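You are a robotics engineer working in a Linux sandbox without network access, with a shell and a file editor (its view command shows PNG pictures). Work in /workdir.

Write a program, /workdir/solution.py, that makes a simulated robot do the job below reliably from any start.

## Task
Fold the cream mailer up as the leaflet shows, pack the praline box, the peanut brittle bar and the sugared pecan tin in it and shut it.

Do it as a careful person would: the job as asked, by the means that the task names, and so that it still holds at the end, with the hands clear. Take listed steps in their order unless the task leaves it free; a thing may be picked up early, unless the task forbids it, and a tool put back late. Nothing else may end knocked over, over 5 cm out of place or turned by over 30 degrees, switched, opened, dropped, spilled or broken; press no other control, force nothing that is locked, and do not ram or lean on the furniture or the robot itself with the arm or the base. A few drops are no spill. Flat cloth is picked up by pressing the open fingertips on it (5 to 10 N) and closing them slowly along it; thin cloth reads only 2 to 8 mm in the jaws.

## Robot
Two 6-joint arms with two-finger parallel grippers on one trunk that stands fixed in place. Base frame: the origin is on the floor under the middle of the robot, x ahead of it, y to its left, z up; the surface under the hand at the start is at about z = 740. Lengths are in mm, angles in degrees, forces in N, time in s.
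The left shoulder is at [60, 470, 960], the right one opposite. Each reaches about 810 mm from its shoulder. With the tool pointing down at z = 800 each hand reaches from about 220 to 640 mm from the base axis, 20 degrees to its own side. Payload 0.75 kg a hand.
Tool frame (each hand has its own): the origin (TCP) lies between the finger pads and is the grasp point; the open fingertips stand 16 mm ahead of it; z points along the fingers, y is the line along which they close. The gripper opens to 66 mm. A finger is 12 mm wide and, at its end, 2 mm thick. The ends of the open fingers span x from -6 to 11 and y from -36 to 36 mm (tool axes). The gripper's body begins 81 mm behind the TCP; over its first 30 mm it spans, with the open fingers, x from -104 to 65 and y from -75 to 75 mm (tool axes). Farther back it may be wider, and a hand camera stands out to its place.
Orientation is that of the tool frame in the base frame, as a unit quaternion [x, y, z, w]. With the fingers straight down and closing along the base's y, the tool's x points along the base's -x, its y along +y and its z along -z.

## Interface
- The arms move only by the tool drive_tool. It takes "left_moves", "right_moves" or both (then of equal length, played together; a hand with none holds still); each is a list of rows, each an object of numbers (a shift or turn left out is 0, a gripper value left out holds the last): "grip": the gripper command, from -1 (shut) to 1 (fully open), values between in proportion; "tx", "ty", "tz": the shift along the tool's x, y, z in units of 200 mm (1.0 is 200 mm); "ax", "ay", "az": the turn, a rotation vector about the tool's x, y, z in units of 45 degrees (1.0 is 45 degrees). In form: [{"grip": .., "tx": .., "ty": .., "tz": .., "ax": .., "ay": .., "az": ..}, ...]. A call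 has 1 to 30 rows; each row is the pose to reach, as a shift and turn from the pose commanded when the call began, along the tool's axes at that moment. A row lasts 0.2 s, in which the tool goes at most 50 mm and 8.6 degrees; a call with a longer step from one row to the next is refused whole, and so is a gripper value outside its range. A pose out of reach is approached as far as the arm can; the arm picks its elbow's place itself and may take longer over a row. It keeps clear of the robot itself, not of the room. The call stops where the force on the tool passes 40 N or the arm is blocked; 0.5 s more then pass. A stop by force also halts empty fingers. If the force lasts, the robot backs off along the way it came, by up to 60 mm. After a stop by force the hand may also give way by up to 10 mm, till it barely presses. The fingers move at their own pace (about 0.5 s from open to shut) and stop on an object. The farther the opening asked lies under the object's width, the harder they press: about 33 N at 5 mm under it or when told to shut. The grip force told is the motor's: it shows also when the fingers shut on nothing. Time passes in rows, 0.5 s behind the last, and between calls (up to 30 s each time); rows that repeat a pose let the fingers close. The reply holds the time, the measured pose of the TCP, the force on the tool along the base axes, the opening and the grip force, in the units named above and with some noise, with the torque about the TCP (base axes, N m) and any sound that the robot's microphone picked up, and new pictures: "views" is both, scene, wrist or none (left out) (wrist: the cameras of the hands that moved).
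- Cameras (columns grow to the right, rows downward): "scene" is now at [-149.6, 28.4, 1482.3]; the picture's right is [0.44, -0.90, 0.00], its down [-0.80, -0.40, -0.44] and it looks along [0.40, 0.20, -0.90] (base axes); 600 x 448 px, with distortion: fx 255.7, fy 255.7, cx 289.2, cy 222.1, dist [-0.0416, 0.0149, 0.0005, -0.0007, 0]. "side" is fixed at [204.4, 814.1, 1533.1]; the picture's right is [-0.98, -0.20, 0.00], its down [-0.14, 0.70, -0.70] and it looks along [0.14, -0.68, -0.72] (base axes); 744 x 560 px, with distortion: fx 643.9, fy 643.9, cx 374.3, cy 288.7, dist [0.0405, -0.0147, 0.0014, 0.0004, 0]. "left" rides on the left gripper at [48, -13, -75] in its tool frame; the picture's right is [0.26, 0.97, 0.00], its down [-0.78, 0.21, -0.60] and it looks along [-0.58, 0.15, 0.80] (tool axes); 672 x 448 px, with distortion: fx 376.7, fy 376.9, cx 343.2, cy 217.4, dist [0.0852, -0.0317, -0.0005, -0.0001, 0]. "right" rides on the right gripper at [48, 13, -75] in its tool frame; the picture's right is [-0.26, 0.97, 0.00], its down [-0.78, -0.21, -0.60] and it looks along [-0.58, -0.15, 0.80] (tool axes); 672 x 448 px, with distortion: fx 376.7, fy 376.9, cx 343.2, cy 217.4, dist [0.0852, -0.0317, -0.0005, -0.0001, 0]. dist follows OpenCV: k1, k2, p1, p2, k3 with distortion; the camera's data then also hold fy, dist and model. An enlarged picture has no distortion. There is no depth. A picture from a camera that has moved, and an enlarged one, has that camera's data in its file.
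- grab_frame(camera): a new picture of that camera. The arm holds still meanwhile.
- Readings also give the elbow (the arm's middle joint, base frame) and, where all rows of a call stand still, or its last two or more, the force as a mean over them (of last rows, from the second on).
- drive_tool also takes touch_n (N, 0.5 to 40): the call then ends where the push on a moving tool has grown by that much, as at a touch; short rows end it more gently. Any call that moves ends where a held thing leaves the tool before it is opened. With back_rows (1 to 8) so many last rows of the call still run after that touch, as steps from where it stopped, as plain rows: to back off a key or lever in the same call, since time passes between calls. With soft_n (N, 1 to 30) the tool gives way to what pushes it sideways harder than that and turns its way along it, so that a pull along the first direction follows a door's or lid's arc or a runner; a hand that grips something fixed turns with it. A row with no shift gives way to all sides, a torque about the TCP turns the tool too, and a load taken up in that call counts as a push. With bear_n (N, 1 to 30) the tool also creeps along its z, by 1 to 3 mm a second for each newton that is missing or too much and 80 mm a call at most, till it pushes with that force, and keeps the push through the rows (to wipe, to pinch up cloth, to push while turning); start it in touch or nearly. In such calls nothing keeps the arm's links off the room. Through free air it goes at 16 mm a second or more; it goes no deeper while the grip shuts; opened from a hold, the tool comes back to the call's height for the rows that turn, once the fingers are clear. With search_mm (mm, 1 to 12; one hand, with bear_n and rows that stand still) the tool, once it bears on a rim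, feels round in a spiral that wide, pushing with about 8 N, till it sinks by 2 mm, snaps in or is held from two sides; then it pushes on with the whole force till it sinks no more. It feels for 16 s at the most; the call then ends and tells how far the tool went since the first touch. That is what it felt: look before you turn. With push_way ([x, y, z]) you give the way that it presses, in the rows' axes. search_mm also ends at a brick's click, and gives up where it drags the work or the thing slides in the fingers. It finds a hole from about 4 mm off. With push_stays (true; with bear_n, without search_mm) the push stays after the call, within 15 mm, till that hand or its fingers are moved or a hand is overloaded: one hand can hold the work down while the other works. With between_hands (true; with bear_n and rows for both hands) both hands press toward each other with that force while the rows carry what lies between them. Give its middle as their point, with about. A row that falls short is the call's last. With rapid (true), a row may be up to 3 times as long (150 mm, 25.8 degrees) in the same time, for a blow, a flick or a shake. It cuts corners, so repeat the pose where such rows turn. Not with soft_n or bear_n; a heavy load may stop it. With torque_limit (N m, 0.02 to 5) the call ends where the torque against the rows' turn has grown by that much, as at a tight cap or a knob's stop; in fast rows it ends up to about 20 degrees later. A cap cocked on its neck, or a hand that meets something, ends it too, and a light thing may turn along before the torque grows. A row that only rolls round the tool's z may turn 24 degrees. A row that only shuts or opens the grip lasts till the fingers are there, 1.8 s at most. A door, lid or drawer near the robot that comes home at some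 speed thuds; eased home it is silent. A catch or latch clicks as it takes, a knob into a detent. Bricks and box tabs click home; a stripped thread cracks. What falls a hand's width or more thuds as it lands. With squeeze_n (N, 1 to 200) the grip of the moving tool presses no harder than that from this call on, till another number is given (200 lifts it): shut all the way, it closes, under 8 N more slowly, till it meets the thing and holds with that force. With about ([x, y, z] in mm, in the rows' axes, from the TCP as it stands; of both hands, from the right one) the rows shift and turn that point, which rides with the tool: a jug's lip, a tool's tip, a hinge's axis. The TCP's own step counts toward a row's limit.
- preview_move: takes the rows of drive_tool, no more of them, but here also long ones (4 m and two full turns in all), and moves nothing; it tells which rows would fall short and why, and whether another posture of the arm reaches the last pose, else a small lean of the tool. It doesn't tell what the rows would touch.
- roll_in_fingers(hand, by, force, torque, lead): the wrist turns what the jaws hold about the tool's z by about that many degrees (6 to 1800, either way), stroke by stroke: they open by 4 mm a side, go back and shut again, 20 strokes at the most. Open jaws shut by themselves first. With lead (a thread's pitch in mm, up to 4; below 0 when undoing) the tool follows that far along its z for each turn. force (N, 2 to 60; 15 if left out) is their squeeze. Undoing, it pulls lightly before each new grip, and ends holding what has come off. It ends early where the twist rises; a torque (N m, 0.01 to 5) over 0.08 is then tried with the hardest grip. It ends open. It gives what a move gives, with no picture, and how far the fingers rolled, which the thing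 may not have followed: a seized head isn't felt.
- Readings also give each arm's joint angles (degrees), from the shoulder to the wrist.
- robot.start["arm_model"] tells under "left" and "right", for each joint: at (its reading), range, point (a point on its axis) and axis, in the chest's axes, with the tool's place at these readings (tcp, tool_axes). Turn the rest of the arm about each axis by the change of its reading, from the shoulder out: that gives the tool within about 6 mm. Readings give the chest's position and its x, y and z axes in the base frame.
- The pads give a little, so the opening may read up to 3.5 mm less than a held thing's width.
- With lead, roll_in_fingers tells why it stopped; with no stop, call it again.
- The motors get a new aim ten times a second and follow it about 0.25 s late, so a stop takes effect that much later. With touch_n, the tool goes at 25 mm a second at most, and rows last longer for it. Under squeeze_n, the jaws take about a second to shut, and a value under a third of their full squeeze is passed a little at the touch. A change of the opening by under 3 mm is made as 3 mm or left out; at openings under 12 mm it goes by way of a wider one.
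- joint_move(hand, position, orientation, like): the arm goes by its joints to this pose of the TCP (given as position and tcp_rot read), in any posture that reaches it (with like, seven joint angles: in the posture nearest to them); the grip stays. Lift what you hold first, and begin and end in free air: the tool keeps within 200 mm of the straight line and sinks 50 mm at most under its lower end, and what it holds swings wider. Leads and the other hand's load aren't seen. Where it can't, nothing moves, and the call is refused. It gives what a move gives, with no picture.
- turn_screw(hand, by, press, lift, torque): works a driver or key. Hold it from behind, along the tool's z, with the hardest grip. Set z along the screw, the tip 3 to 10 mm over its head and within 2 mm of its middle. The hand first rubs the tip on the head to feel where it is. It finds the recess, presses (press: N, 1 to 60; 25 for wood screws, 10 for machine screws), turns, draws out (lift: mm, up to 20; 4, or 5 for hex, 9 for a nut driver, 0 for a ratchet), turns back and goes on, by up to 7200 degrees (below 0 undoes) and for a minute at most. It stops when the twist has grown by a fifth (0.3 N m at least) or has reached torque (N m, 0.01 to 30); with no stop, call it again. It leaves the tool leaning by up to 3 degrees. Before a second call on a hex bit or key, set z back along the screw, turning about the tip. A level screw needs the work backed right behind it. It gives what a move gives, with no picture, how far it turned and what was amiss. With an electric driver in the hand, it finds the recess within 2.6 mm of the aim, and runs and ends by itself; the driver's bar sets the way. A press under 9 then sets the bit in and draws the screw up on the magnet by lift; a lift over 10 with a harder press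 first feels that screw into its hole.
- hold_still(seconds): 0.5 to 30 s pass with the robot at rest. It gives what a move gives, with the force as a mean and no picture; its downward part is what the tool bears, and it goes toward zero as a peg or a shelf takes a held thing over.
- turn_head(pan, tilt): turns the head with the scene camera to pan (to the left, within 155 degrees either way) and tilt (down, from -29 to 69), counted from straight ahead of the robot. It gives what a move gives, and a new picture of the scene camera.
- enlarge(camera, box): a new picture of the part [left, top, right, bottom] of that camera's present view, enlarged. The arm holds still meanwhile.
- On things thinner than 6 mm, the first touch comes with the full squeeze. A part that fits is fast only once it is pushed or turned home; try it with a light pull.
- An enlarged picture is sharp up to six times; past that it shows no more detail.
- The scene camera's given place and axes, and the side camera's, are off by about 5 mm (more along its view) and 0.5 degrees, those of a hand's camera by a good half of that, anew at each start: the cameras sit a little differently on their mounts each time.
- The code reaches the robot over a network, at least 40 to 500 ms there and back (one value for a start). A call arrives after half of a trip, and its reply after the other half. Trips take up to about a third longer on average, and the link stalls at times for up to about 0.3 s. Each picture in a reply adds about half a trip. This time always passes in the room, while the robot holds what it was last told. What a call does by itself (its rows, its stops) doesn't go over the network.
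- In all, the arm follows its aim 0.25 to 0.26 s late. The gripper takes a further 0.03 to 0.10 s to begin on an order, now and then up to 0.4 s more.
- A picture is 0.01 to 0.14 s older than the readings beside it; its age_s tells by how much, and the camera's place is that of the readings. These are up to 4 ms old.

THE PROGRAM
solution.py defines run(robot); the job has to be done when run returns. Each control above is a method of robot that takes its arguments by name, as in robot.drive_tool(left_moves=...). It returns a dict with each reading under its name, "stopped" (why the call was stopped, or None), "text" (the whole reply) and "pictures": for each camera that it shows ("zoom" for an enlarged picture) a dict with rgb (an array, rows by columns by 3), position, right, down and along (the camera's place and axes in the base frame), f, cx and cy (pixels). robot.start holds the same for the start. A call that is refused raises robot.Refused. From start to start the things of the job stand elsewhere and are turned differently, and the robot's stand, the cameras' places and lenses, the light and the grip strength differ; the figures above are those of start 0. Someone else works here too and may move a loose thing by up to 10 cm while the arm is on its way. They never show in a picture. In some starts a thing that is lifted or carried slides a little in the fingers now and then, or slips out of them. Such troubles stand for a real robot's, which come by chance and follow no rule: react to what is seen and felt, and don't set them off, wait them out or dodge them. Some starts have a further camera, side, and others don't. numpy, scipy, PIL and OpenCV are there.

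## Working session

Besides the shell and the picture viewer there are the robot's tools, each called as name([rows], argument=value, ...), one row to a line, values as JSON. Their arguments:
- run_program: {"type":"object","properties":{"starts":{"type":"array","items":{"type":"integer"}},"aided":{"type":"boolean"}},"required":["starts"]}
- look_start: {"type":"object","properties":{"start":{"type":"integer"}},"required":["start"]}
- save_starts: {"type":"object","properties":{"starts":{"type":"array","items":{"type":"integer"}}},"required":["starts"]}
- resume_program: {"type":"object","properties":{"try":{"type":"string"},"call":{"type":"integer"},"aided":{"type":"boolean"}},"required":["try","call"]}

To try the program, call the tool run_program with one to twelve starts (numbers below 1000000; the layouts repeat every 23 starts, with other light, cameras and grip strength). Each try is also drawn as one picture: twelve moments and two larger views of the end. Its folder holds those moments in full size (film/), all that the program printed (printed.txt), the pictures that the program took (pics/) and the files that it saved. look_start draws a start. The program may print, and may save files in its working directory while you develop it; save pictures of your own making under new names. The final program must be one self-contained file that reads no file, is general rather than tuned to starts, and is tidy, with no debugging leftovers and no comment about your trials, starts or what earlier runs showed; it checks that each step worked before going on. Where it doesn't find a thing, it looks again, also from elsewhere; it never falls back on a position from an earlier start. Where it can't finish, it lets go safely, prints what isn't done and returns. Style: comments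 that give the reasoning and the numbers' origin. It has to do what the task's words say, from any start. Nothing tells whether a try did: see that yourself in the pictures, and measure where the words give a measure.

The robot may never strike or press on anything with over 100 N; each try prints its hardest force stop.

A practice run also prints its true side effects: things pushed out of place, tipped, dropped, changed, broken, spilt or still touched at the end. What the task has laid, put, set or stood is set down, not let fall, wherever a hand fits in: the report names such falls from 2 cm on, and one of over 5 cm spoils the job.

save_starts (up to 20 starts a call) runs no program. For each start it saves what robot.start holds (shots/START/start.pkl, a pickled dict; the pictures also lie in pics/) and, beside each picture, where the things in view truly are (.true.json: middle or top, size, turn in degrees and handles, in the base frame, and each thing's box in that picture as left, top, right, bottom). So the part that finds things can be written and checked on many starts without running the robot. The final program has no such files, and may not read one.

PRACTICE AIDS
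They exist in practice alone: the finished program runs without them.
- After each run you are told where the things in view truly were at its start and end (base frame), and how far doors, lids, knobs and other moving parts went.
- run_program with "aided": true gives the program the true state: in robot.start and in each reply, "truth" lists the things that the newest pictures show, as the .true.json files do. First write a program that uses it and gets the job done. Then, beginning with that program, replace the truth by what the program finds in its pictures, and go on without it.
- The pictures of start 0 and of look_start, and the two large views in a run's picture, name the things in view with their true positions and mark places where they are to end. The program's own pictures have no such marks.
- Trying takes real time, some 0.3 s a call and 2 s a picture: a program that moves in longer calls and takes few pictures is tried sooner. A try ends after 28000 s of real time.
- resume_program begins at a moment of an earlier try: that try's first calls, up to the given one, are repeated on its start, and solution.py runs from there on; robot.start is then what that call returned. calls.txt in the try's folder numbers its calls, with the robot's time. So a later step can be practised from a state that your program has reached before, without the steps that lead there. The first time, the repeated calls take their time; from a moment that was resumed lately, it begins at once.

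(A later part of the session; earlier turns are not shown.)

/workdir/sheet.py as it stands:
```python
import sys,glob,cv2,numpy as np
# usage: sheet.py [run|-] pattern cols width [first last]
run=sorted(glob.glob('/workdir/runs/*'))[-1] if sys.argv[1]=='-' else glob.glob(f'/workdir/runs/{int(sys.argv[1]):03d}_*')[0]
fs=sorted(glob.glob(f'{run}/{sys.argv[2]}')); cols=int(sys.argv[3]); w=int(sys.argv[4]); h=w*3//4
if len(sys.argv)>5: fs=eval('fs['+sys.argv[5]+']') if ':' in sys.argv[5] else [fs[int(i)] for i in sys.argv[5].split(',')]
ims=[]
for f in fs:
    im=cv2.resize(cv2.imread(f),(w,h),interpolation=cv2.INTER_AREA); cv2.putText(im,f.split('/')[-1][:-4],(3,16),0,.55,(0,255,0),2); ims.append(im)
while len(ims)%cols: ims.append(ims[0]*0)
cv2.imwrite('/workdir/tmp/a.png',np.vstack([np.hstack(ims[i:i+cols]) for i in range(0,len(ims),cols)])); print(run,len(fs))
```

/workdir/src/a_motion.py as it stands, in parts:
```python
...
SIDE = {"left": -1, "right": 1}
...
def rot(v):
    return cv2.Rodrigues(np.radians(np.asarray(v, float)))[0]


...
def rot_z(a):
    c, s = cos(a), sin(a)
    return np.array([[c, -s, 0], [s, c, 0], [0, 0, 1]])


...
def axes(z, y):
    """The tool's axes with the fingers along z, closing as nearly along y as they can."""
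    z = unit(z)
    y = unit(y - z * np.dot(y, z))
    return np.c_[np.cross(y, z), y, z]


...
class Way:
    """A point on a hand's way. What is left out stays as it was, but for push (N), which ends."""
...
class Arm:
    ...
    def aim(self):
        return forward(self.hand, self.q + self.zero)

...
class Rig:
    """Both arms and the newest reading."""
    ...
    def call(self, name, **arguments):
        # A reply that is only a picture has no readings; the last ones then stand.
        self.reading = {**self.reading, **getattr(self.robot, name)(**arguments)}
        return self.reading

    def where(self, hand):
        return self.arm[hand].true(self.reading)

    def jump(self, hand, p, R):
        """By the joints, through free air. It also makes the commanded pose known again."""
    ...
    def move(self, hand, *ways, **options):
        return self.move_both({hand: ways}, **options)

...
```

```bash
cd /workdir; head -24 $(ls -d runs/* | tail -1)/printed.txt; python3 sheet.py - 'pics/*zoom.png' 3 500
```

```text
  # 4 t 4.6 [353.0, -24.0, 741.0] -94.0 0 lT=-0 lbe=0 lfe=-0 li=-0 lo=-0 rT=-0 rW=0 rbe=0 rfe=-0 ri=-0 ro=-0
  # 9 t 12.8 [422.0, -21.0, 742.0] -92.0 0 D=0 b=-0 f=0 lbe=0 lo=-0 rT=0 rW=0 rbe=0 rfe=0 ri=0 ro=-0
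  # 10 t 12.8 [422.0, -21.0, 742.0] -92.0 0 D=0 b=-0 f=0 lbe=0 lo=-0 rT=0 rW=0 rbe=0 rfe=0 ri=0 ro=-0
  # 12 right [53.4 12.8  9.1] err [-1.6  2.8  6.1] F [ 4.6 -4.9 14. ] w 40.3
  # 14 left [ -43.3 -116.8    5. ] err [1.7 1.2 5. ] F [-11.   -6.6  13.3] w 0.0
  # 16 left [ -42.  -116.5    5.1] err [ 3.  -6.5  5.1] F [-22.6 -18.3  25.4] w 0.0
  # 16 t 23.0 [423.0, -19.0, 741.0] -92.0 0 D=0 b=-0 f=0 lfe=0 lo=-0 rT=0 rW=0 rbe=0 rfe=0 ri=0 ro=0
  # 18 left [ -39.9 -114.9    5. ] err [  5.1 -10.9   5. ] F [-16.3 -14.8  20.2] w 0.0
  # 18 t 24.2 [423.0, -19.0, 741.0] -92.0 0 D=0 b=-0 f=0 lfe=0 lo=-0 rT=0 rW=0 rbe=0 rfe=0 ri=0 ro=0
  # 20 left [ -36.7 -112.     5. ] err [  8.3 -14.    5. ] F [-12.6 -13.2  14.1] w 0.0
  # 20 t 25.4 [423.0, -19.0, 741.0] -92.0 0 D=0 b=-0 f=0 lfe=0 lo=-0 rT=0 rW=0 rbe=0 rfe=0 ri=0 ro=0
  # 22 left [-45.6 -84.4  37.2] err [-0.6 -0.1 -0.4] F [ 0.2 -1.  -2.6] w 0.0
  # 22 t 27.9 [427.0, -19.0, 741.0] -94.0 0 D=-0 b=0 f=0 lfe=0 lo=0 rT=0 rW=0 rbe=0 rfe=0 ri=0 ro=0
  # 26 t 29.8 [427.0, -19.0, 741.0] -94.0 0 D=-0 b=0 f=-0 lfe=0 lo=0 rT=0 rW=0 rbe=0 rfe=0 ri=0 ro=0
  # 27 t 40.6 [427.0, -19.0, 741.0] -94.0 0 D=-0 b=0 f=-0 lfe=0 lo=0 rT=0 rW=0 rbe=0 rfe=0 ri=0 ro=0
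  # 29 left [-45.3 -46.2  55.5] err [-0.3  0.8  0. ] F [-4.1 -3.3  2.6] w 0.0
  # 29 t 45.1 [427.0, -19.0, 741.0] -94.0 0 b=0 f=0 lT=0 lfe=0 lo=0 rT=0 rW=0 rbe=0 rfe=0 ri=0 ro=0
  # 33 t 47.7 [427.0, -19.0, 741.0] -94.0 0 D=-0 b=0 f=0 lfe=0 lo=0 rT=0 rW=0 rbe=0 rfe=0 ri=0 ro=0
  # 34 t 58.5 [427.0, -19.0, 741.0] -94.0 0 D=-0 b=0 f=0 lfe=0 lo=0 rT=0 rW=0 rbe=0 rfe=0 ri=0 ro=0
  # 36 left [-45.1 -19.4  50.1] err [-0.1  0.2  0.3] F [-4.5 -4.1  2.7] w 0.0
  # 36 t 63.0 [427.0, -19.0, 741.0] -94.0 0 b=0 f=0 lT=-0 lbe=0 lfe=0 lo=0 rT=0 rbe=0 rfe=0 ri=0 ro=0
  # 40 t 65.5 [427.0, -19.0, 741.0] -94.0 0 D=-0 b=0 f=0 lfe=0 lo=0 rT=0 rW=0 rbe=0 rfe=0 ri=0 ro=0
  # 41 t 76.3 [427.0, -19.0, 741.0] -94.0 0 D=-0 b=0 f=0 lfe=0 lo=0 rT=0 rW=0 rbe=0 rfe=0 ri=0 ro=0
  # 43 left [-44.5   0.6  31.2] err [ 0.5 -0.6  0.1] F [-3.4 -3.2  3. ] w 0.0
/workdir/runs/011_start4 6
```

View /workdir/tmp/a.png

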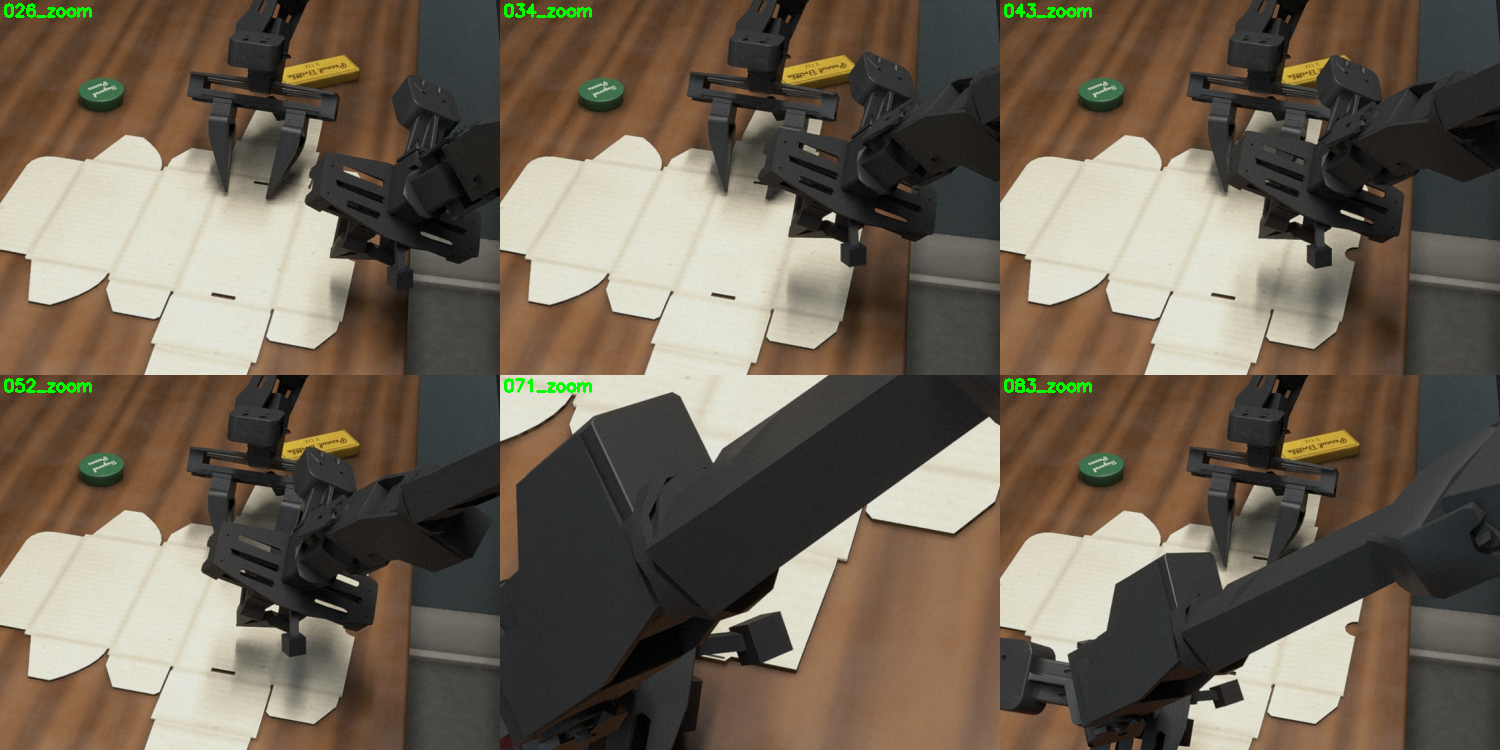

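```bash
cd /workdir
cat > src/b_mailer.py <<'E'


# ------------------------------------------------------------------ the mailer
# Its frame: the middle of the floor panel's underside; x along the long side, y toward the
# lid, z up. All outlines are measured from pictures of the flat blank.

CARD = 3.0


def mirrored(half):
    return half + [(-x, y) for x, y in half[::-1]]


def make_panels():
    """name: (parent, a point of the crease, its axis, outline when flat). Parents come first."""
    panels = {
        "floor": (None, (0, 0), X, mirrored([(93.3, -44), (93.3, 44)])),
        "front": ("floor", (0, -44), -X, mirrored(
            [(0, -95.6), (5.3, -97), (9.3, -101), (10.7, -106.3), (89.8, -106.3), (89.8, -44)])),
        "back": ("floor", (0, 44), X, mirrored([(89.8, 44), (89.8, 107.3)])),
        "lid": ("back", (0, 107.3), X, mirrored([(82.1, 107.3), (82.1, 191.8)])),
        "tuck": ("lid", (0, 191.8), X, mirrored(
            [(77, 191.8), (77, 226), (75.4, 234.6), (70.5, 242), (63, 246.8), (54.5, 248.4)])),
    }
    ear = [(89.8, 47), (124.5, 47), (128.3, 50.7), (128.3, 88.5), (104, 103.5), (89.8, 104.7)]
    sides = {
        "outer": ("floor", 93.3, [(93.3, -44), (97, -45.4), (156, -45.4), (156, 45.4), (97, 45.4), (93.3, 44)]),
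        "top": ("outer", 156.4, [(156.4, -41), (163.1, -41), (163.1, 41), (156.4, 41)]),
        "inner": ("top", 163.1, [(163.1, -41), (222, -38), (222, 38), (163.1, 41)]),
        "front ear": ("front", 89.8, [(x, -y) for x, y in ear]),
        "back ear": ("back", 89.8, ear),
        "wing": ("lid", 82.1, [(82.1, 109.8), (91, 111), (100, 114.2), (109, 119.5), (118, 126.8),
                               (126.5, 135.6), (135, 146), (135, 166.3), (82.1, 184.8)]),
    }
    for hand, side in SIDE.items():
        for name, (parent, x, outline) in sides.items():
            parent = f"{hand} {parent}" if parent in sides else parent
            panels[f"{hand} {name}"] = (parent, (side * x, 0), -side * Y, [(side * u, v) for u, v in outline])
    return {name: (parent, np.array([*point, CARD / 2]), axis, np.array(outline, float))
            for name, (parent, point, axis, outline) in panels.items()}


PANELS = make_panels()
CREASES = list(PANELS)[1:]


class Mailer:
    """Where the mailer stands and how far each crease is folded (0 flat, 90 square)."""

    def __init__(self, origin, R, angles=None):
        self.origin, self.R = np.array(origin, float), R
        self.angles = {**dict.fromkeys(CREASES, 0.0), **(angles or {})}

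    def folded(self, angles):
        return Mailer(self.origin, self.R, {**self.angles, **angles})

    def at(self, *p):
        return self.origin + self.R @ np.array(p, float)

    def local(self, p):
        return (p - self.origin) @ self.R

    @property
    def yaw(self):
        return np.degrees(np.arctan2(self.R[1, 0], self.R[0, 0]))

    def frames(self):
        """For each panel (R, t): a point p of the flat blank now lies at R p + t."""
        frames = {"floor": (self.R, self.origin)}
        for name in CREASES:
            parent, point, axis, _ = PANELS[name]
            R, t = frames[parent]
            turned = R @ rot(axis * self.angles[name])
            frames[name] = (turned, t + R @ point - turned @ point)
        return frames

    def on(self, name, *p):
        R, t = self.frames()[name]
        return R @ np.array(p, float) + t
E
cat > src/dev0.py <<'E'
import pickle
np.set_printoptions(precision=1,suppress=True,linewidth=200)
class Count:
    def __init__(s,robot): s._r=robot; s.n=0; s.start=robot.start; s.Refused=robot.Refused; s.log=[]
    def __getattr__(s,name):
        def f(**k):
            s.n+=1; r=getattr(s._r,name)(**k)
            if r['pictures']: s.log.append((s.n,r))
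            for l in r['text'].split('\n'):
                if any(w in l for w in ('sound','heard','click','thud')): print('   ',s.n,l)
            return r
        return f
def myname(n): return n[13:].replace('lid wing','wing').replace('wall top','top').replace(' wall','').replace(' flap','')
def short(n): return ''.join(w[0] for w in n.replace('wing','W').replace('top','T').replace('tuck','K').replace('lid','D').split())
KNOWN={}
def pivot(n):
    P=PANELS[n]; y={'front ear':-76.1,'back ear':76.4,'wing':147.9}.get(n.split(' ',1)[-1],P[1][1]); return P[1][0],y,1.5
def true_mailer(T,known=KNOWN):
    m=[t for t in T if t['name']=='cream mailer'][0]; parts={myname(t['name']):t for t in T if 'now' in t}
    known.update({n:t['now'] for n,t in parts.items()})
    def res(x):
        b=Mailer([x[0],x[1],740],rot_z(x[2]),known); F=b.frames(); o=[x[:2]-m['centre'][:2],[(x[2]-m['yaw'])]]
        for n,t in parts.items():
            chain_=[];k=PANELS[n][0]
            while k!='floor': chain_.append(k); k=PANELS[k][0]
            if all(c in parts for c in chain_): o.append((F[n][0]@pivot(n)+F[n][1]-t['pivot'])[:2])
        return np.concatenate(o)
    x=least_squares(res,[*m['centre'][:2],m['yaw']],loss='soft_l1').x
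    return Mailer([x[0],x[1],740],rot_z(x[2]),known),parts,m
def truth(g,pic=False,tag=''):
    if pic: g.call('grab_frame',camera='scene')
    if 'truth' not in g.reading: return
    b,parts,m=true_mailer(g.reading['truth'])
    print(f"  #{g.robot.n} {tag} t{g.reading['t']:.0f}",b.origin[:2],round(b.yaw,1),f"tilt{m['tilt']}" if m['tilt'] else '',' '.join(sorted(f"{short(n)}={t['now']:.0f}" for n,t in parts.items() if abs(t['now'])>.5)))
    return b
def show(g,h,b,tag=''):
    p,R=g.where(h); print(f'  #{g.robot.n}',tag,h[0],b.local(p),'err',(p-g.arm[h].aim[0])@b.R,'F',np.round(np.array(g.reading[h+'_contact_force'])@b.R),'w',g.reading[h+'_width'])
def lean(x,y,close):
    """tool leaning to mailer x, y by these angles"""
    return axes([-np.tan(np.radians(x)),-np.tan(np.radians(y)),-1],np.array(close,float))
def setup(robot,park=True):
    g=Rig(Count(robot)); g.arm['left'].zero=np.array([.27,-.86,.72,1.01,-1.1,.15]); g.arm['right'].zero=np.array([.16,-.43,.36,.81,-1.1,5.17])
    if park:
        D=axes(-Z,Y); g.jump('left',[330,350,950],D); g.jump('right',[330,-350,950],D); g.call('turn_head',pan=0,tilt=55)
    return g
def snap(g,C,cam='side',w=130):
    p=g.robot.start['pictures'].get(cam) if cam=='side' else None
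    if p is None: p=[r for n,r in g.robot.log if cam in r['pictures']][-1]['pictures'][cam]
    d=C-p['position']; z=d@p['along']; u,v=p['cx']+p['f']*(d@p['right'])/z,p['cy']+p['f']*(d@p['down'])/z; w=w*1.8*p['f']/z
    g.call('enlarge',camera=cam,box=[int(u-w),int(v-w*.75),int(u+w),int(v+w*.75)])
def touch(g,h,p,R=None,width=None,force=0,above=12):
    g.move(h,Way(p+above*Z,R,width),Way(p-1*Z,step=3))
    for i in range(6):
        q=g.where(h)[0]
        if q[2]-g.arm[h].aim[0][2]>2: break
        g.move(h,Way(g.arm[h].aim[0]-3*Z,step=3))
    q=g.where(h)[0]
    if force: g.move(h,Way(q,push=-force*Z))
    return q
E
cat > exp/e5.py <<'E'
def run(robot):
    g=setup(robot); b=truth(g); M=b.R; W=b.at
    g.move('right',Way(W(30,10,60),M@lean(40,0,-Y),50)); touch(g,'right',W(30,10,6),force=10); show(g,'right',b)
    g.move('left',Way(W(-240,25,60),M@lean(-30,0,-X),66))
    for ln,w,pre,close in ((15,66,6,-X),(30,66,6,-X),(45,66,6,-X),(55,66,6,-X),(30,66,12,-X),(45,66,12,-X),(30,0,8,-X),(40,0,8,Y),(30,66,8,Y-X)):
        b=truth(g,True); W=b.at; M=b.R
        R=M@lean(-ln,0,close); off=R[:,1]*w/2*np.sign(R[2,1]+1e-9)
        g.move('left',Way(W(-229,25,30)+off,R,w)); q=touch(g,'left',W(-229,25,3)+off); z=q[2]-off[2]-740
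        g.move('left',Way(W(-229,25,z+.3)+off),Way(W(-222+pre,25,z+.3)+off,step=3)); print(ln,w,pre,'z',round(z,1),b.local(g.where('left')[0]-off),np.round(g.reading['left_contact_force']@M)); truth(g)
        g.move('left',Way(W(-222+pre,25,z+6)+off,step=1),Way(W(-222+pre,25,z+16)+off,step=2)); print('     ',b.local(g.where('left')[0]-off),np.round(g.reading['left_contact_force']@M)); truth(g)
        g.move('left',Way(W(-240,25,z+16)+off))
E
cat src/a_motion.py src/b_mailer.py src/dev0.py exp/e5.py > solution.py; python3 dry.py 2>&1 | tail -8
```

```text
dry ok
```

run_program(starts=[4], aided=true)

```text
start 4: the program ran to its end; ended at 103 s after 112 calls; force stops 0; side effects: none; picture: runs/012_start4/film.png
truly, at the start (base frame, mm): cream mailer middle [353.0, -24.0, 741.0], turned -94.0 degrees; praline box middle [559.0, 249.0, 748.0], turned 8.0 degrees; cream mailer inside top [357.0, -25.0, 743.0], turned -94.0 degrees; peanut brittle bar middle [391.0, -324.0, 748.0], turned 33.0 degrees; sugared pecan tin middle [629.0, -235.0, 748.0], turned 49.0 degrees; cream mailer right outer wall middle [345.0, -149.0, 741.0], turned to -0.0 degrees (shut 90.0, open 0.0); cream mailer right wall top middle [343.0, -184.0, 741.0], turned to -0.0 degrees (shut 90.0, open 0.0); cream mailer right front ear middle [273.0, -128.0, 741.0], turned to -0.0 degrees (shut 90.0, open 0.0); cream mailer right inner wall middle [341.0, -218.0, 741.0], turned to -0.0 degrees (shut 90.0, open 0.0); cream mailer right back ear middle [420.0, -138.0, 741.0], turned to 0.0 degrees (shut 90.0, open 0.0); cream mailer left front ear middle [287.0, 89.0, 741.0], turned to -0.0 degrees (shut 90.0, open 0.0); cream mailer front wall middle [278.0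, -20.0, 741.0], turned to -0.0 degrees (shut 90.0, open 0.0); cream mailer left outer wall middle [361.0, 100.0, 741.0], turned to -0.0 degrees (shut 90.0, open 0.0); cream mailer left wall top middle [363.0, 135.0, 741.0], turned to -0.0 degrees (shut 90.0, open 0.0); cream mailer back wall middle [429.0, -29.0, 741.0], turned to -0.0 degrees (shut 90.0, open 0.0); cream mailer left inner wall middle [366.0, 169.0, 741.0], turned to -0.0 degrees (shut 90.0, open 0.0)
truly, at the end (base frame, mm): cream mailer middle [345.0, -104.0, 742.0], turned -93.0 degrees; praline box middle [559.0, 249.0, 748.0], turned 8.0 degrees; cream mailer inside top [349.0, -104.0, 743.0], turned -93.0 degrees; peanut brittle bar middle [394.0, -338.0, 748.0], turned 36.0 degrees; sugared pecan tin middle [629.0, -235.0, 748.0], turned 49.0 degrees; cream mailer left inner wall middle [354.0, 90.0, 742.0], turned to -0.0 degrees (shut 90.0, open 0.0); cream mailer back wall middle [421.0, -108.0, 741.0], turned to -0.0 degrees (shut 90.0, open 0.0); cream mailer left outer wall middle [351.0, 21.0, 742.0], turned to 0.0 degrees (shut 90.0, open 0.0); cream mailer left wall top middle [353.0, 56.0, 742.0], turned to 0.0 degrees (shut 90.0, open 0.0); cream mailer left back ear middle [424.0, 1.0, 742.0], turned to 0.0 degrees (shut 90.0, open 0.0); cream mailer front wall middle [270.0, -100.0, 742.0], turned to 0.0 degrees (shut 90.0, open 0.0); cream mailer left front ear middle [277.0, 8.0, 742.0], turned to 0.0 degrees (shut 90.0, open 0.0); cream mailer lid middle [494.0, -111.0, 742.0], turned to 0.0 degrees (shut 90.0, open 0.0); cream mailer left lid wing middle [498.0, -7.0, 742.0], turned to 0.0 degrees (shut 90.0, open 0.0); cream mailer right back ear middle [414.0, -216.0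, 742.0], turned to 0.0 degrees (shut 90.0, open 0.0); cream mailer right outer wall middle [339.0, -229.0, 742.0], turned to 0.0 degrees (shut 90.0, open 0.0)
truly, parts that move: cream mailer right outer wall turns from 90 (shut) to 0 (open) degrees: -0 at the start, -0 to -0 on the way, 0 at the end; cream mailer right wall top turns from 90 (shut) to 0 (open) degrees: -0 at the start, -0 to -0 on the way, -0 at the end; cream mailer right front ear turns from 90 (shut) to 0 (open) degrees: -0 at the start, -0 to -0 on the way, 0 at the end; cream mailer right inner wall turns from 90 (shut) to 0 (open) degrees: -0 at the start, -0 to -0 on the way, -0 at the end; cream mailer right back ear turns from 90 (shut) to 0 (open) degrees: 0 at the start, 0 to 0 on the way, 0 at the end; cream mailer left front ear turns from 90 (shut) to 0 (open) degrees: -0 at the start, -0 to -0 on the way, 0 at the end; cream mailer front wall turns from 90 (shut) to 0 (open) degrees: -0 at the start, -0 to -0 on the way, 0 at the end; cream mailer left outer wall turns from 90 (shut) to 0 (open) degrees: -0 at the start, -0 to 0.1 on the way, 0 at the end
  #3  t5 [353.1 -24.1] -93.7  
  #9  r [27.8 10.   8.6] err [-0.1  0.  -0.1] F [ 2. -0.  2.] w 50.0
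  #12  t14 [354.6 -22.5] -93.8  
15 66 6 z 4.6 [-216.6   25.6    5.3] [-4. -4.  1.]
  #18  t20 [354.5 -28.9] -93.5  
      [-214.8   25.5   20.9] [-1. -1. -4.]
  #20  t23 [354.5 -29.7] -93.5  
  #23  t24 [354.5 -29.8] -93.5  
30 66 6 z 4.5 [-216.1   25.3    5.2] [-3. -5.  3.]
  #29  t29 [354.4 -37.1] -93.2  
      [-214.2   27.5   21.8] [ 1.  2. -4.]
  #31  t32 [354.3 -37.6] -93.1  
  #34  t33 [354.3 -37.6] -93.1  
45 66 6 z 4.7 [-216.4   25.8    4.9] [-3. -6.  2.]
  #40  t38 [354.  -45.4] -92.3  
      [-216.5   23.2   19.7] [ 1.  3. -5.]
  #42  t41 [354.  -45.5] -92.3  
  #45  t42 [354.  -45.5] -92.3  
55 66 6 z 4.6 [-216.    25.2    4.8] [-2. -4.  3.]
  #51  t47 [353.8 -53.7] -91.4  
      [-216.1   24.9   20.7] [ 2.  4. -4.]
  #53  t50 [353.8 -54. ] -91.5  
  #56  t51 [353.8 -54. ] -91.5  
30 66 12 z 4.6 [-211.    25.4    4.8] [-3. -3.  2.]
  #62  t57 [354.  -67.2] -90.8  
      [-208.8   26.1   21.3] [ 0.  1. -4.]
  #64  t60 [354.  -67.8] -90.7  
  #67  t61 [354.  -67.8] -90.7  
45 66 12 z 4.5 [-210.7   25.2    4.5] [-2. -4.  4.]
  #73  t67 [353.  -81.4] -90.4  
      [-209.6   24.6   20.5] [ 2.  4. -4.]
  #75  t70 [353. -82.] -90.5  
  #78  t71 [353. -82.] -90.5  
30 0 8 z 3.9 [-215.    25.6    4.3] [-4. -4.  1.]
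  #86  t77 [349.3 -91.7] -91.3  
      [-213.9   24.6   18.9] [ 4.  4. -4.]
  #88  t80 [349.1 -92.2] -91.4  
  #91  t81 [349.1 -92.2] -91.4  
40 0 8 z 7.3 [-214.6   26.8    9.2] [-4. -4.  4.]
  #97  t89 [347.5 -97.4] -92.0  
      [-213.5   24.5   23.3] [ 3.  3. -5.]
  #99  t92 [347.1 -98.2] -92.1  
  #102  t93 [347.1 -98.2] -92.1  
30 66 8 z 6.4 [-215.    27.3    8.2] [-5. -4.  4.]
  #108  t99 [ 345.1 -103.9] -92.8  
      [-212.6   25.9   22.4] [ 1.  1. -4.]
  #110  t102 [ 345.2 -104. ] -92.7
```

```bash
cd /workdir; head -12 $(ls -d runs/* | tail -1)/printed.txt
```

```text
  #3  t5 [353.1 -24.1] -93.7  
  #9  r [27.8 10.   8.6] err [-0.1  0.  -0.1] F [ 2. -0.  2.] w 50.0
  #12  t14 [354.6 -22.5] -93.8  
15 66 6 z 4.6 [-216.6   25.6    5.3] [-4. -4.  1.]
  #18  t20 [354.5 -28.9] -93.5  
      [-214.8   25.5   20.9] [-1. -1. -4.]
  #20  t23 [354.5 -29.7] -93.5  
  #23  t24 [354.5 -29.8] -93.5  
30 66 6 z 4.5 [-216.1   25.3    5.2] [-3. -5.  3.]
  #29  t29 [354.4 -37.1] -93.2  
      [-214.2   27.5   21.8] [ 1.  2. -4.]
  #31  t32 [354.3 -37.6] -93.1  
```

```bash
cd /workdir; cat src/a_motion.py
```

```text
import cv2
import numpy as np
from scipy.ndimage import map_coordinates
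from scipy.optimize import least_squares
from scipy.spatial.transform import Rotation

HANDS = ("left", "right")
# +1 for the right arm; also the side of the mailer (its x) that the hand works on.
SIDE = {"left": -1, "right": 1}
OTHER = {"left": "right", "right": "left"}
X, Y, Z = np.eye(3)


class Trouble(Exception):
    """A step did not work out."""


# ------------------------------------------------------------------ geometry

def unit(v):
    v = np.asarray(v, float)
    return v / np.linalg.norm(v)


def sin(a):
    return np.sin(np.radians(a))


def cos(a):
    return np.cos(np.radians(a))


def wrap(a, period=360):
    return (a + period / 2) % period - period / 2


def rot(v):
    return cv2.Rodrigues(np.radians(np.asarray(v, float)))[0]


def rotvec(R):
    return Rotation.from_matrix(R).as_rotvec(degrees=True)


def rot_z(a):
    c, s = cos(a), sin(a)
    return np.array([[c, -s, 0], [s, c, 0], [0, 0, 1]])


def rot_y(a):
    c, s = cos(a), sin(a)
    return np.array([[c, 0, s], [0, 1, 0], [-s, 0, c]])


def axes(z, y):
    """The tool's axes with the fingers along z, closing as nearly along y as they can."""
    z = unit(z)
    y = unit(y - z * np.dot(y, z))
    return np.c_[np.cross(y, z), y, z]


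# ------------------------------------------------------------------ the arms

TIP = np.array([2.5, 0.0, 15.0])        # middle of the fingertips' ends, from the TCP
UPPER_ARM = np.array([59.55, 0.0, 300.0])   # links as arm_model gives them
FOREARM = 300.0
HAND = TIP + [0, 0, 199.74]
JOINT_LOW = np.array([-170, -100, 22, -170, 8, -172])
JOINT_HIGH = np.array([170, 68, 172, 170, 123, 172])
# Degrees by which each joint gives way to 1 N m, from readings against commands.
GIVE = np.array([0.25, 0.15, 0.165, 0.9, 0.55, 0.5])


def shoulder(hand):
    return np.array([60.0, -470.0 * SIDE[hand], 960.0])


def chain(hand, q):
    """Fingertip point, tool axes, and a point on and the direction of each joint's axis."""
    m = SIDE[hand]
    waist = rot_z(m * q[0])
    fore = waist @ rot_y(q[1] + q[2])
    rolled = fore @ rot_z(m * q[3])
    R = rolled @ rot_y(q[4]) @ rot_z(m * q[5])
    root = shoulder(hand)
    elbow = root + waist @ rot_y(q[1]) @ UPPER_ARM
    wrist = elbow + FOREARM * fore[:, 2]
    points = np.array([root, root, elbow, wrist, wrist, wrist])
    ways = np.array([m * Z, waist[:, 1], waist[:, 1], m * fore[:, 2], rolled[:, 1], m * R[:, 2]])
    return wrist + R @ HAND, R, points, ways


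def forward(hand, q):
    return chain(hand, q)[:2]


def inverse(hand, p, R):
    """Joint angles for a fingertip pose, elbow up and wrist bent forward."""
    m = SIDE[hand]
    w = p - R @ HAND - shoulder(hand)
    upper = np.linalg.norm(UPPER_ARM)
    crank = np.arctan2(UPPER_ARM[0], UPPER_ARM[2])
    bend = np.arccos(np.clip((w @ w - upper ** 2 - FOREARM ** 2) / (2 * upper * FOREARM), -1, 1))
    lean = (np.arctan2(np.hypot(w[0], w[1]), w[2])
            - np.arctan2(FOREARM * np.sin(bend), upper + FOREARM * np.cos(bend)))
    yaw = np.arctan2(w[1], w[0])
    W = (rot_z(np.degrees(yaw)) @ rot_y(np.degrees(lean + bend))).T @ R
    return np.degrees([m * yaw, lean - crank, bend + crank, m * np.arctan2(W[1, 2], W[0, 2]),
                       np.arccos(np.clip(W[2, 2], -1, 1)), m * np.arctan2(W[2, 1], -W[2, 0])])


def joint_room(q):
    """Degrees left to the nearest joint limit (a stretched elbow is one); below 0 out of reach."""
    return min((q - JOINT_LOW).min(), (JOINT_HIGH - q).min())


def joint_loads(hand, q, push):
    """Torques (N m) of the arm's weight, and those needed to push with the fingertips."""
    p, R, points, ways = chain(hand, q)
    root, elbow, wrist = points[1:4]
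    weight = np.zeros(6)
    # Masses (kg) and their places are fitted to the sag that the readings show.
    for joints, mass, at in ((2, 0.8, root + 0.62 * (elbow - root)),
                             (3, 0.9, elbow + 0.63 * (wrist - elbow)),
                             (6, 0.75, wrist + R @ [-15, 0, 70])):
        weight[:joints] += (np.cross(at - points, -9.81e-3 * mass * Z) * ways).sum(1)[:joints]
    return weight, (np.cross(p - points, push) * ways).sum(1) / 1000


class Way:
    """A point on a hand's way. What is left out stays as it was, but for push (N), which ends."""

    def __init__(self, p=None, R=None, width=None, push=(0, 0, 0), step=None):
        self.p = None if p is None else np.array(p, float)
        self.R, self.width, self.step = R, width, step
        self.push = np.array(push, float)


class Arm:
    """Turns true fingertip poses into the commands that bring the soft arm there."""

    def __init__(self, hand, reading):
        self.hand = hand
        self.zero = np.zeros(6)             # true joint angles minus those read
        self.width = reading[hand + "_width"]
        self.restart(*self.read(reading))

    def read(self, reading):
        R = Rotation.from_quat(reading[self.hand + "_tcp_rot"]).as_matrix()
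        return reading[self.hand + "_position"] + R @ TIP, R

    def true(self, reading):
        return forward(self.hand, inverse(self.hand, *self.read(reading)) + self.zero)

    def restart(self, p, R):
        self.sent = (p, R)
        self.q = inverse(self.hand, p, R)
        self.lead = np.zeros(6)
        self.push = np.zeros(3)

    @property
    def aim(self):
        return forward(self.hand, self.q + self.zero)

    def command(self, q, lead, push):
        """The pose to ask for: ahead by the sag, by the friction and by what the push needs."""
        weight, pushing = joint_loads(self.hand, q, push)
        friction = np.array([0.27, 0.25, 0.3, 0.1, 0.06, 0.3]) + [0, 0.06, 0.07, 0, 0, 0] * abs(weight)
        return forward(self.hand, q + GIVE * (pushing - weight) + friction * lead)

    def plan(self, ways, step):
        """One state for each row: joints, friction lead, push, opening and the pose to ask for."""
        (p, R), q, lead, push, width = self.aim, self.q, self.lead, self.push, self.width
        rows = []
        for way in ways:
            shift = np.zeros(3) if way.p is None else way.p - p
            turn = np.zeros(3) if way.R is None else rotvec(R.T @ way.R)
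            width = width if way.width is None else way.width
            n = int(max(np.linalg.norm(shift) / (way.step or step), np.linalg.norm(turn) / 5.5,
                        np.linalg.norm(way.push - push) / 6) - 1e-3) + 1
            for t in np.arange(1, n + 1) / n:
                new = inverse(self.hand, p + t * shift, R @ rot(t * turn)) - self.zero
                if joint_room(new) < min(0, joint_room(q)) or abs(new - q).max() > 45:
                    raise Trouble(f"the {self.hand} arm does not reach {np.round(p + t * shift)}, joints {np.round(new)}")
                # A joint that turns back by 0.2 degrees is led through its whole friction band.
                lead, q = np.clip(lead + (new - q) / 0.1, -1, 1), new
                now = push + t * (way.push - push)
                rows.append((q, lead, now, width, self.command(q, lead, now)))
            p, R, push = p + shift, R @ rot(turn), way.push
        return rows

    def as_row(self, state):
        (p0, R0), (p, R) = self.sent, state[4]
        shift = R0.T @ (p - R @ TIP - p0 + R0 @ TIP) / 200
        values = [*shift, *rotvec(R0.T @ R) / 45, np.clip(state[3] / 33 - 1, -1, 1)]
        return dict(zip(("tx", "ty", "tz", "ax", "ay", "az", "grip"), map(float, values)))


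class Rig:
    """Both arms and the newest reading."""

    def __init__(self, robot):
        self.robot = robot
        self.reading = robot.start
        self.arm = {hand: Arm(hand, robot.start) for hand in HANDS}

    def call(self, name, **arguments):
        # A reply that is only a picture has no readings; the last ones then stand.
        self.reading = {**self.reading, **getattr(self.robot, name)(**arguments)}
        return self.reading

    def where(self, hand):
        return self.arm[hand].true(self.reading)

    def jump(self, hand, p, R):
        """By the joints, through free air. It also makes the commanded pose known again."""
        arm = self.arm[hand]
        q = inverse(hand, np.asarray(p, float), R) - arm.zero
        lead = np.clip((q - inverse(hand, *arm.read(self.reading))) / 0.5, -1, 1)
        p, R = arm.command(q, lead, np.zeros(3))
        self.call("joint_move", hand=hand, position=(p - R @ TIP).tolist(),
                  orientation=Rotation.from_matrix(R).as_quat().tolist(),
                  like=np.insert(q, 2, 0).tolist())
        arm.q, arm.lead, arm.push, arm.sent = q, lead, np.zeros(3), (p, R)

    def move(self, hand, *ways, **options):
        return self.move_both({hand: ways}, **options)

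    def move_both(self, ways, step=30, **options):
        plans = {hand: self.arm[hand].plan(way, step) for hand, way in ways.items()}
        count = max(map(len, plans.values()))
        for first in range(0, count, 30):
            rows = {}
            for hand, plan in plans.items():
                arm = self.arm[hand]
                part = [plan[min(i, len(plan) - 1)] for i in range(first, min(count, first + 30))]
                rows[hand + "_moves"] = [arm.as_row(state) for state in part]
                arm.q, arm.lead, arm.push, arm.width, arm.sent = part[-1]
            verdict = self.robot.preview_move(**rows)["text"]
            if "fall short" in verdict:
                raise Trouble(verdict)
            self.call("drive_tool", **rows, **options)
            if self.reading["stopped"]:
                raise Trouble("the arm was stopped: " + str(self.reading["stopped"]))
        return self.reading
```

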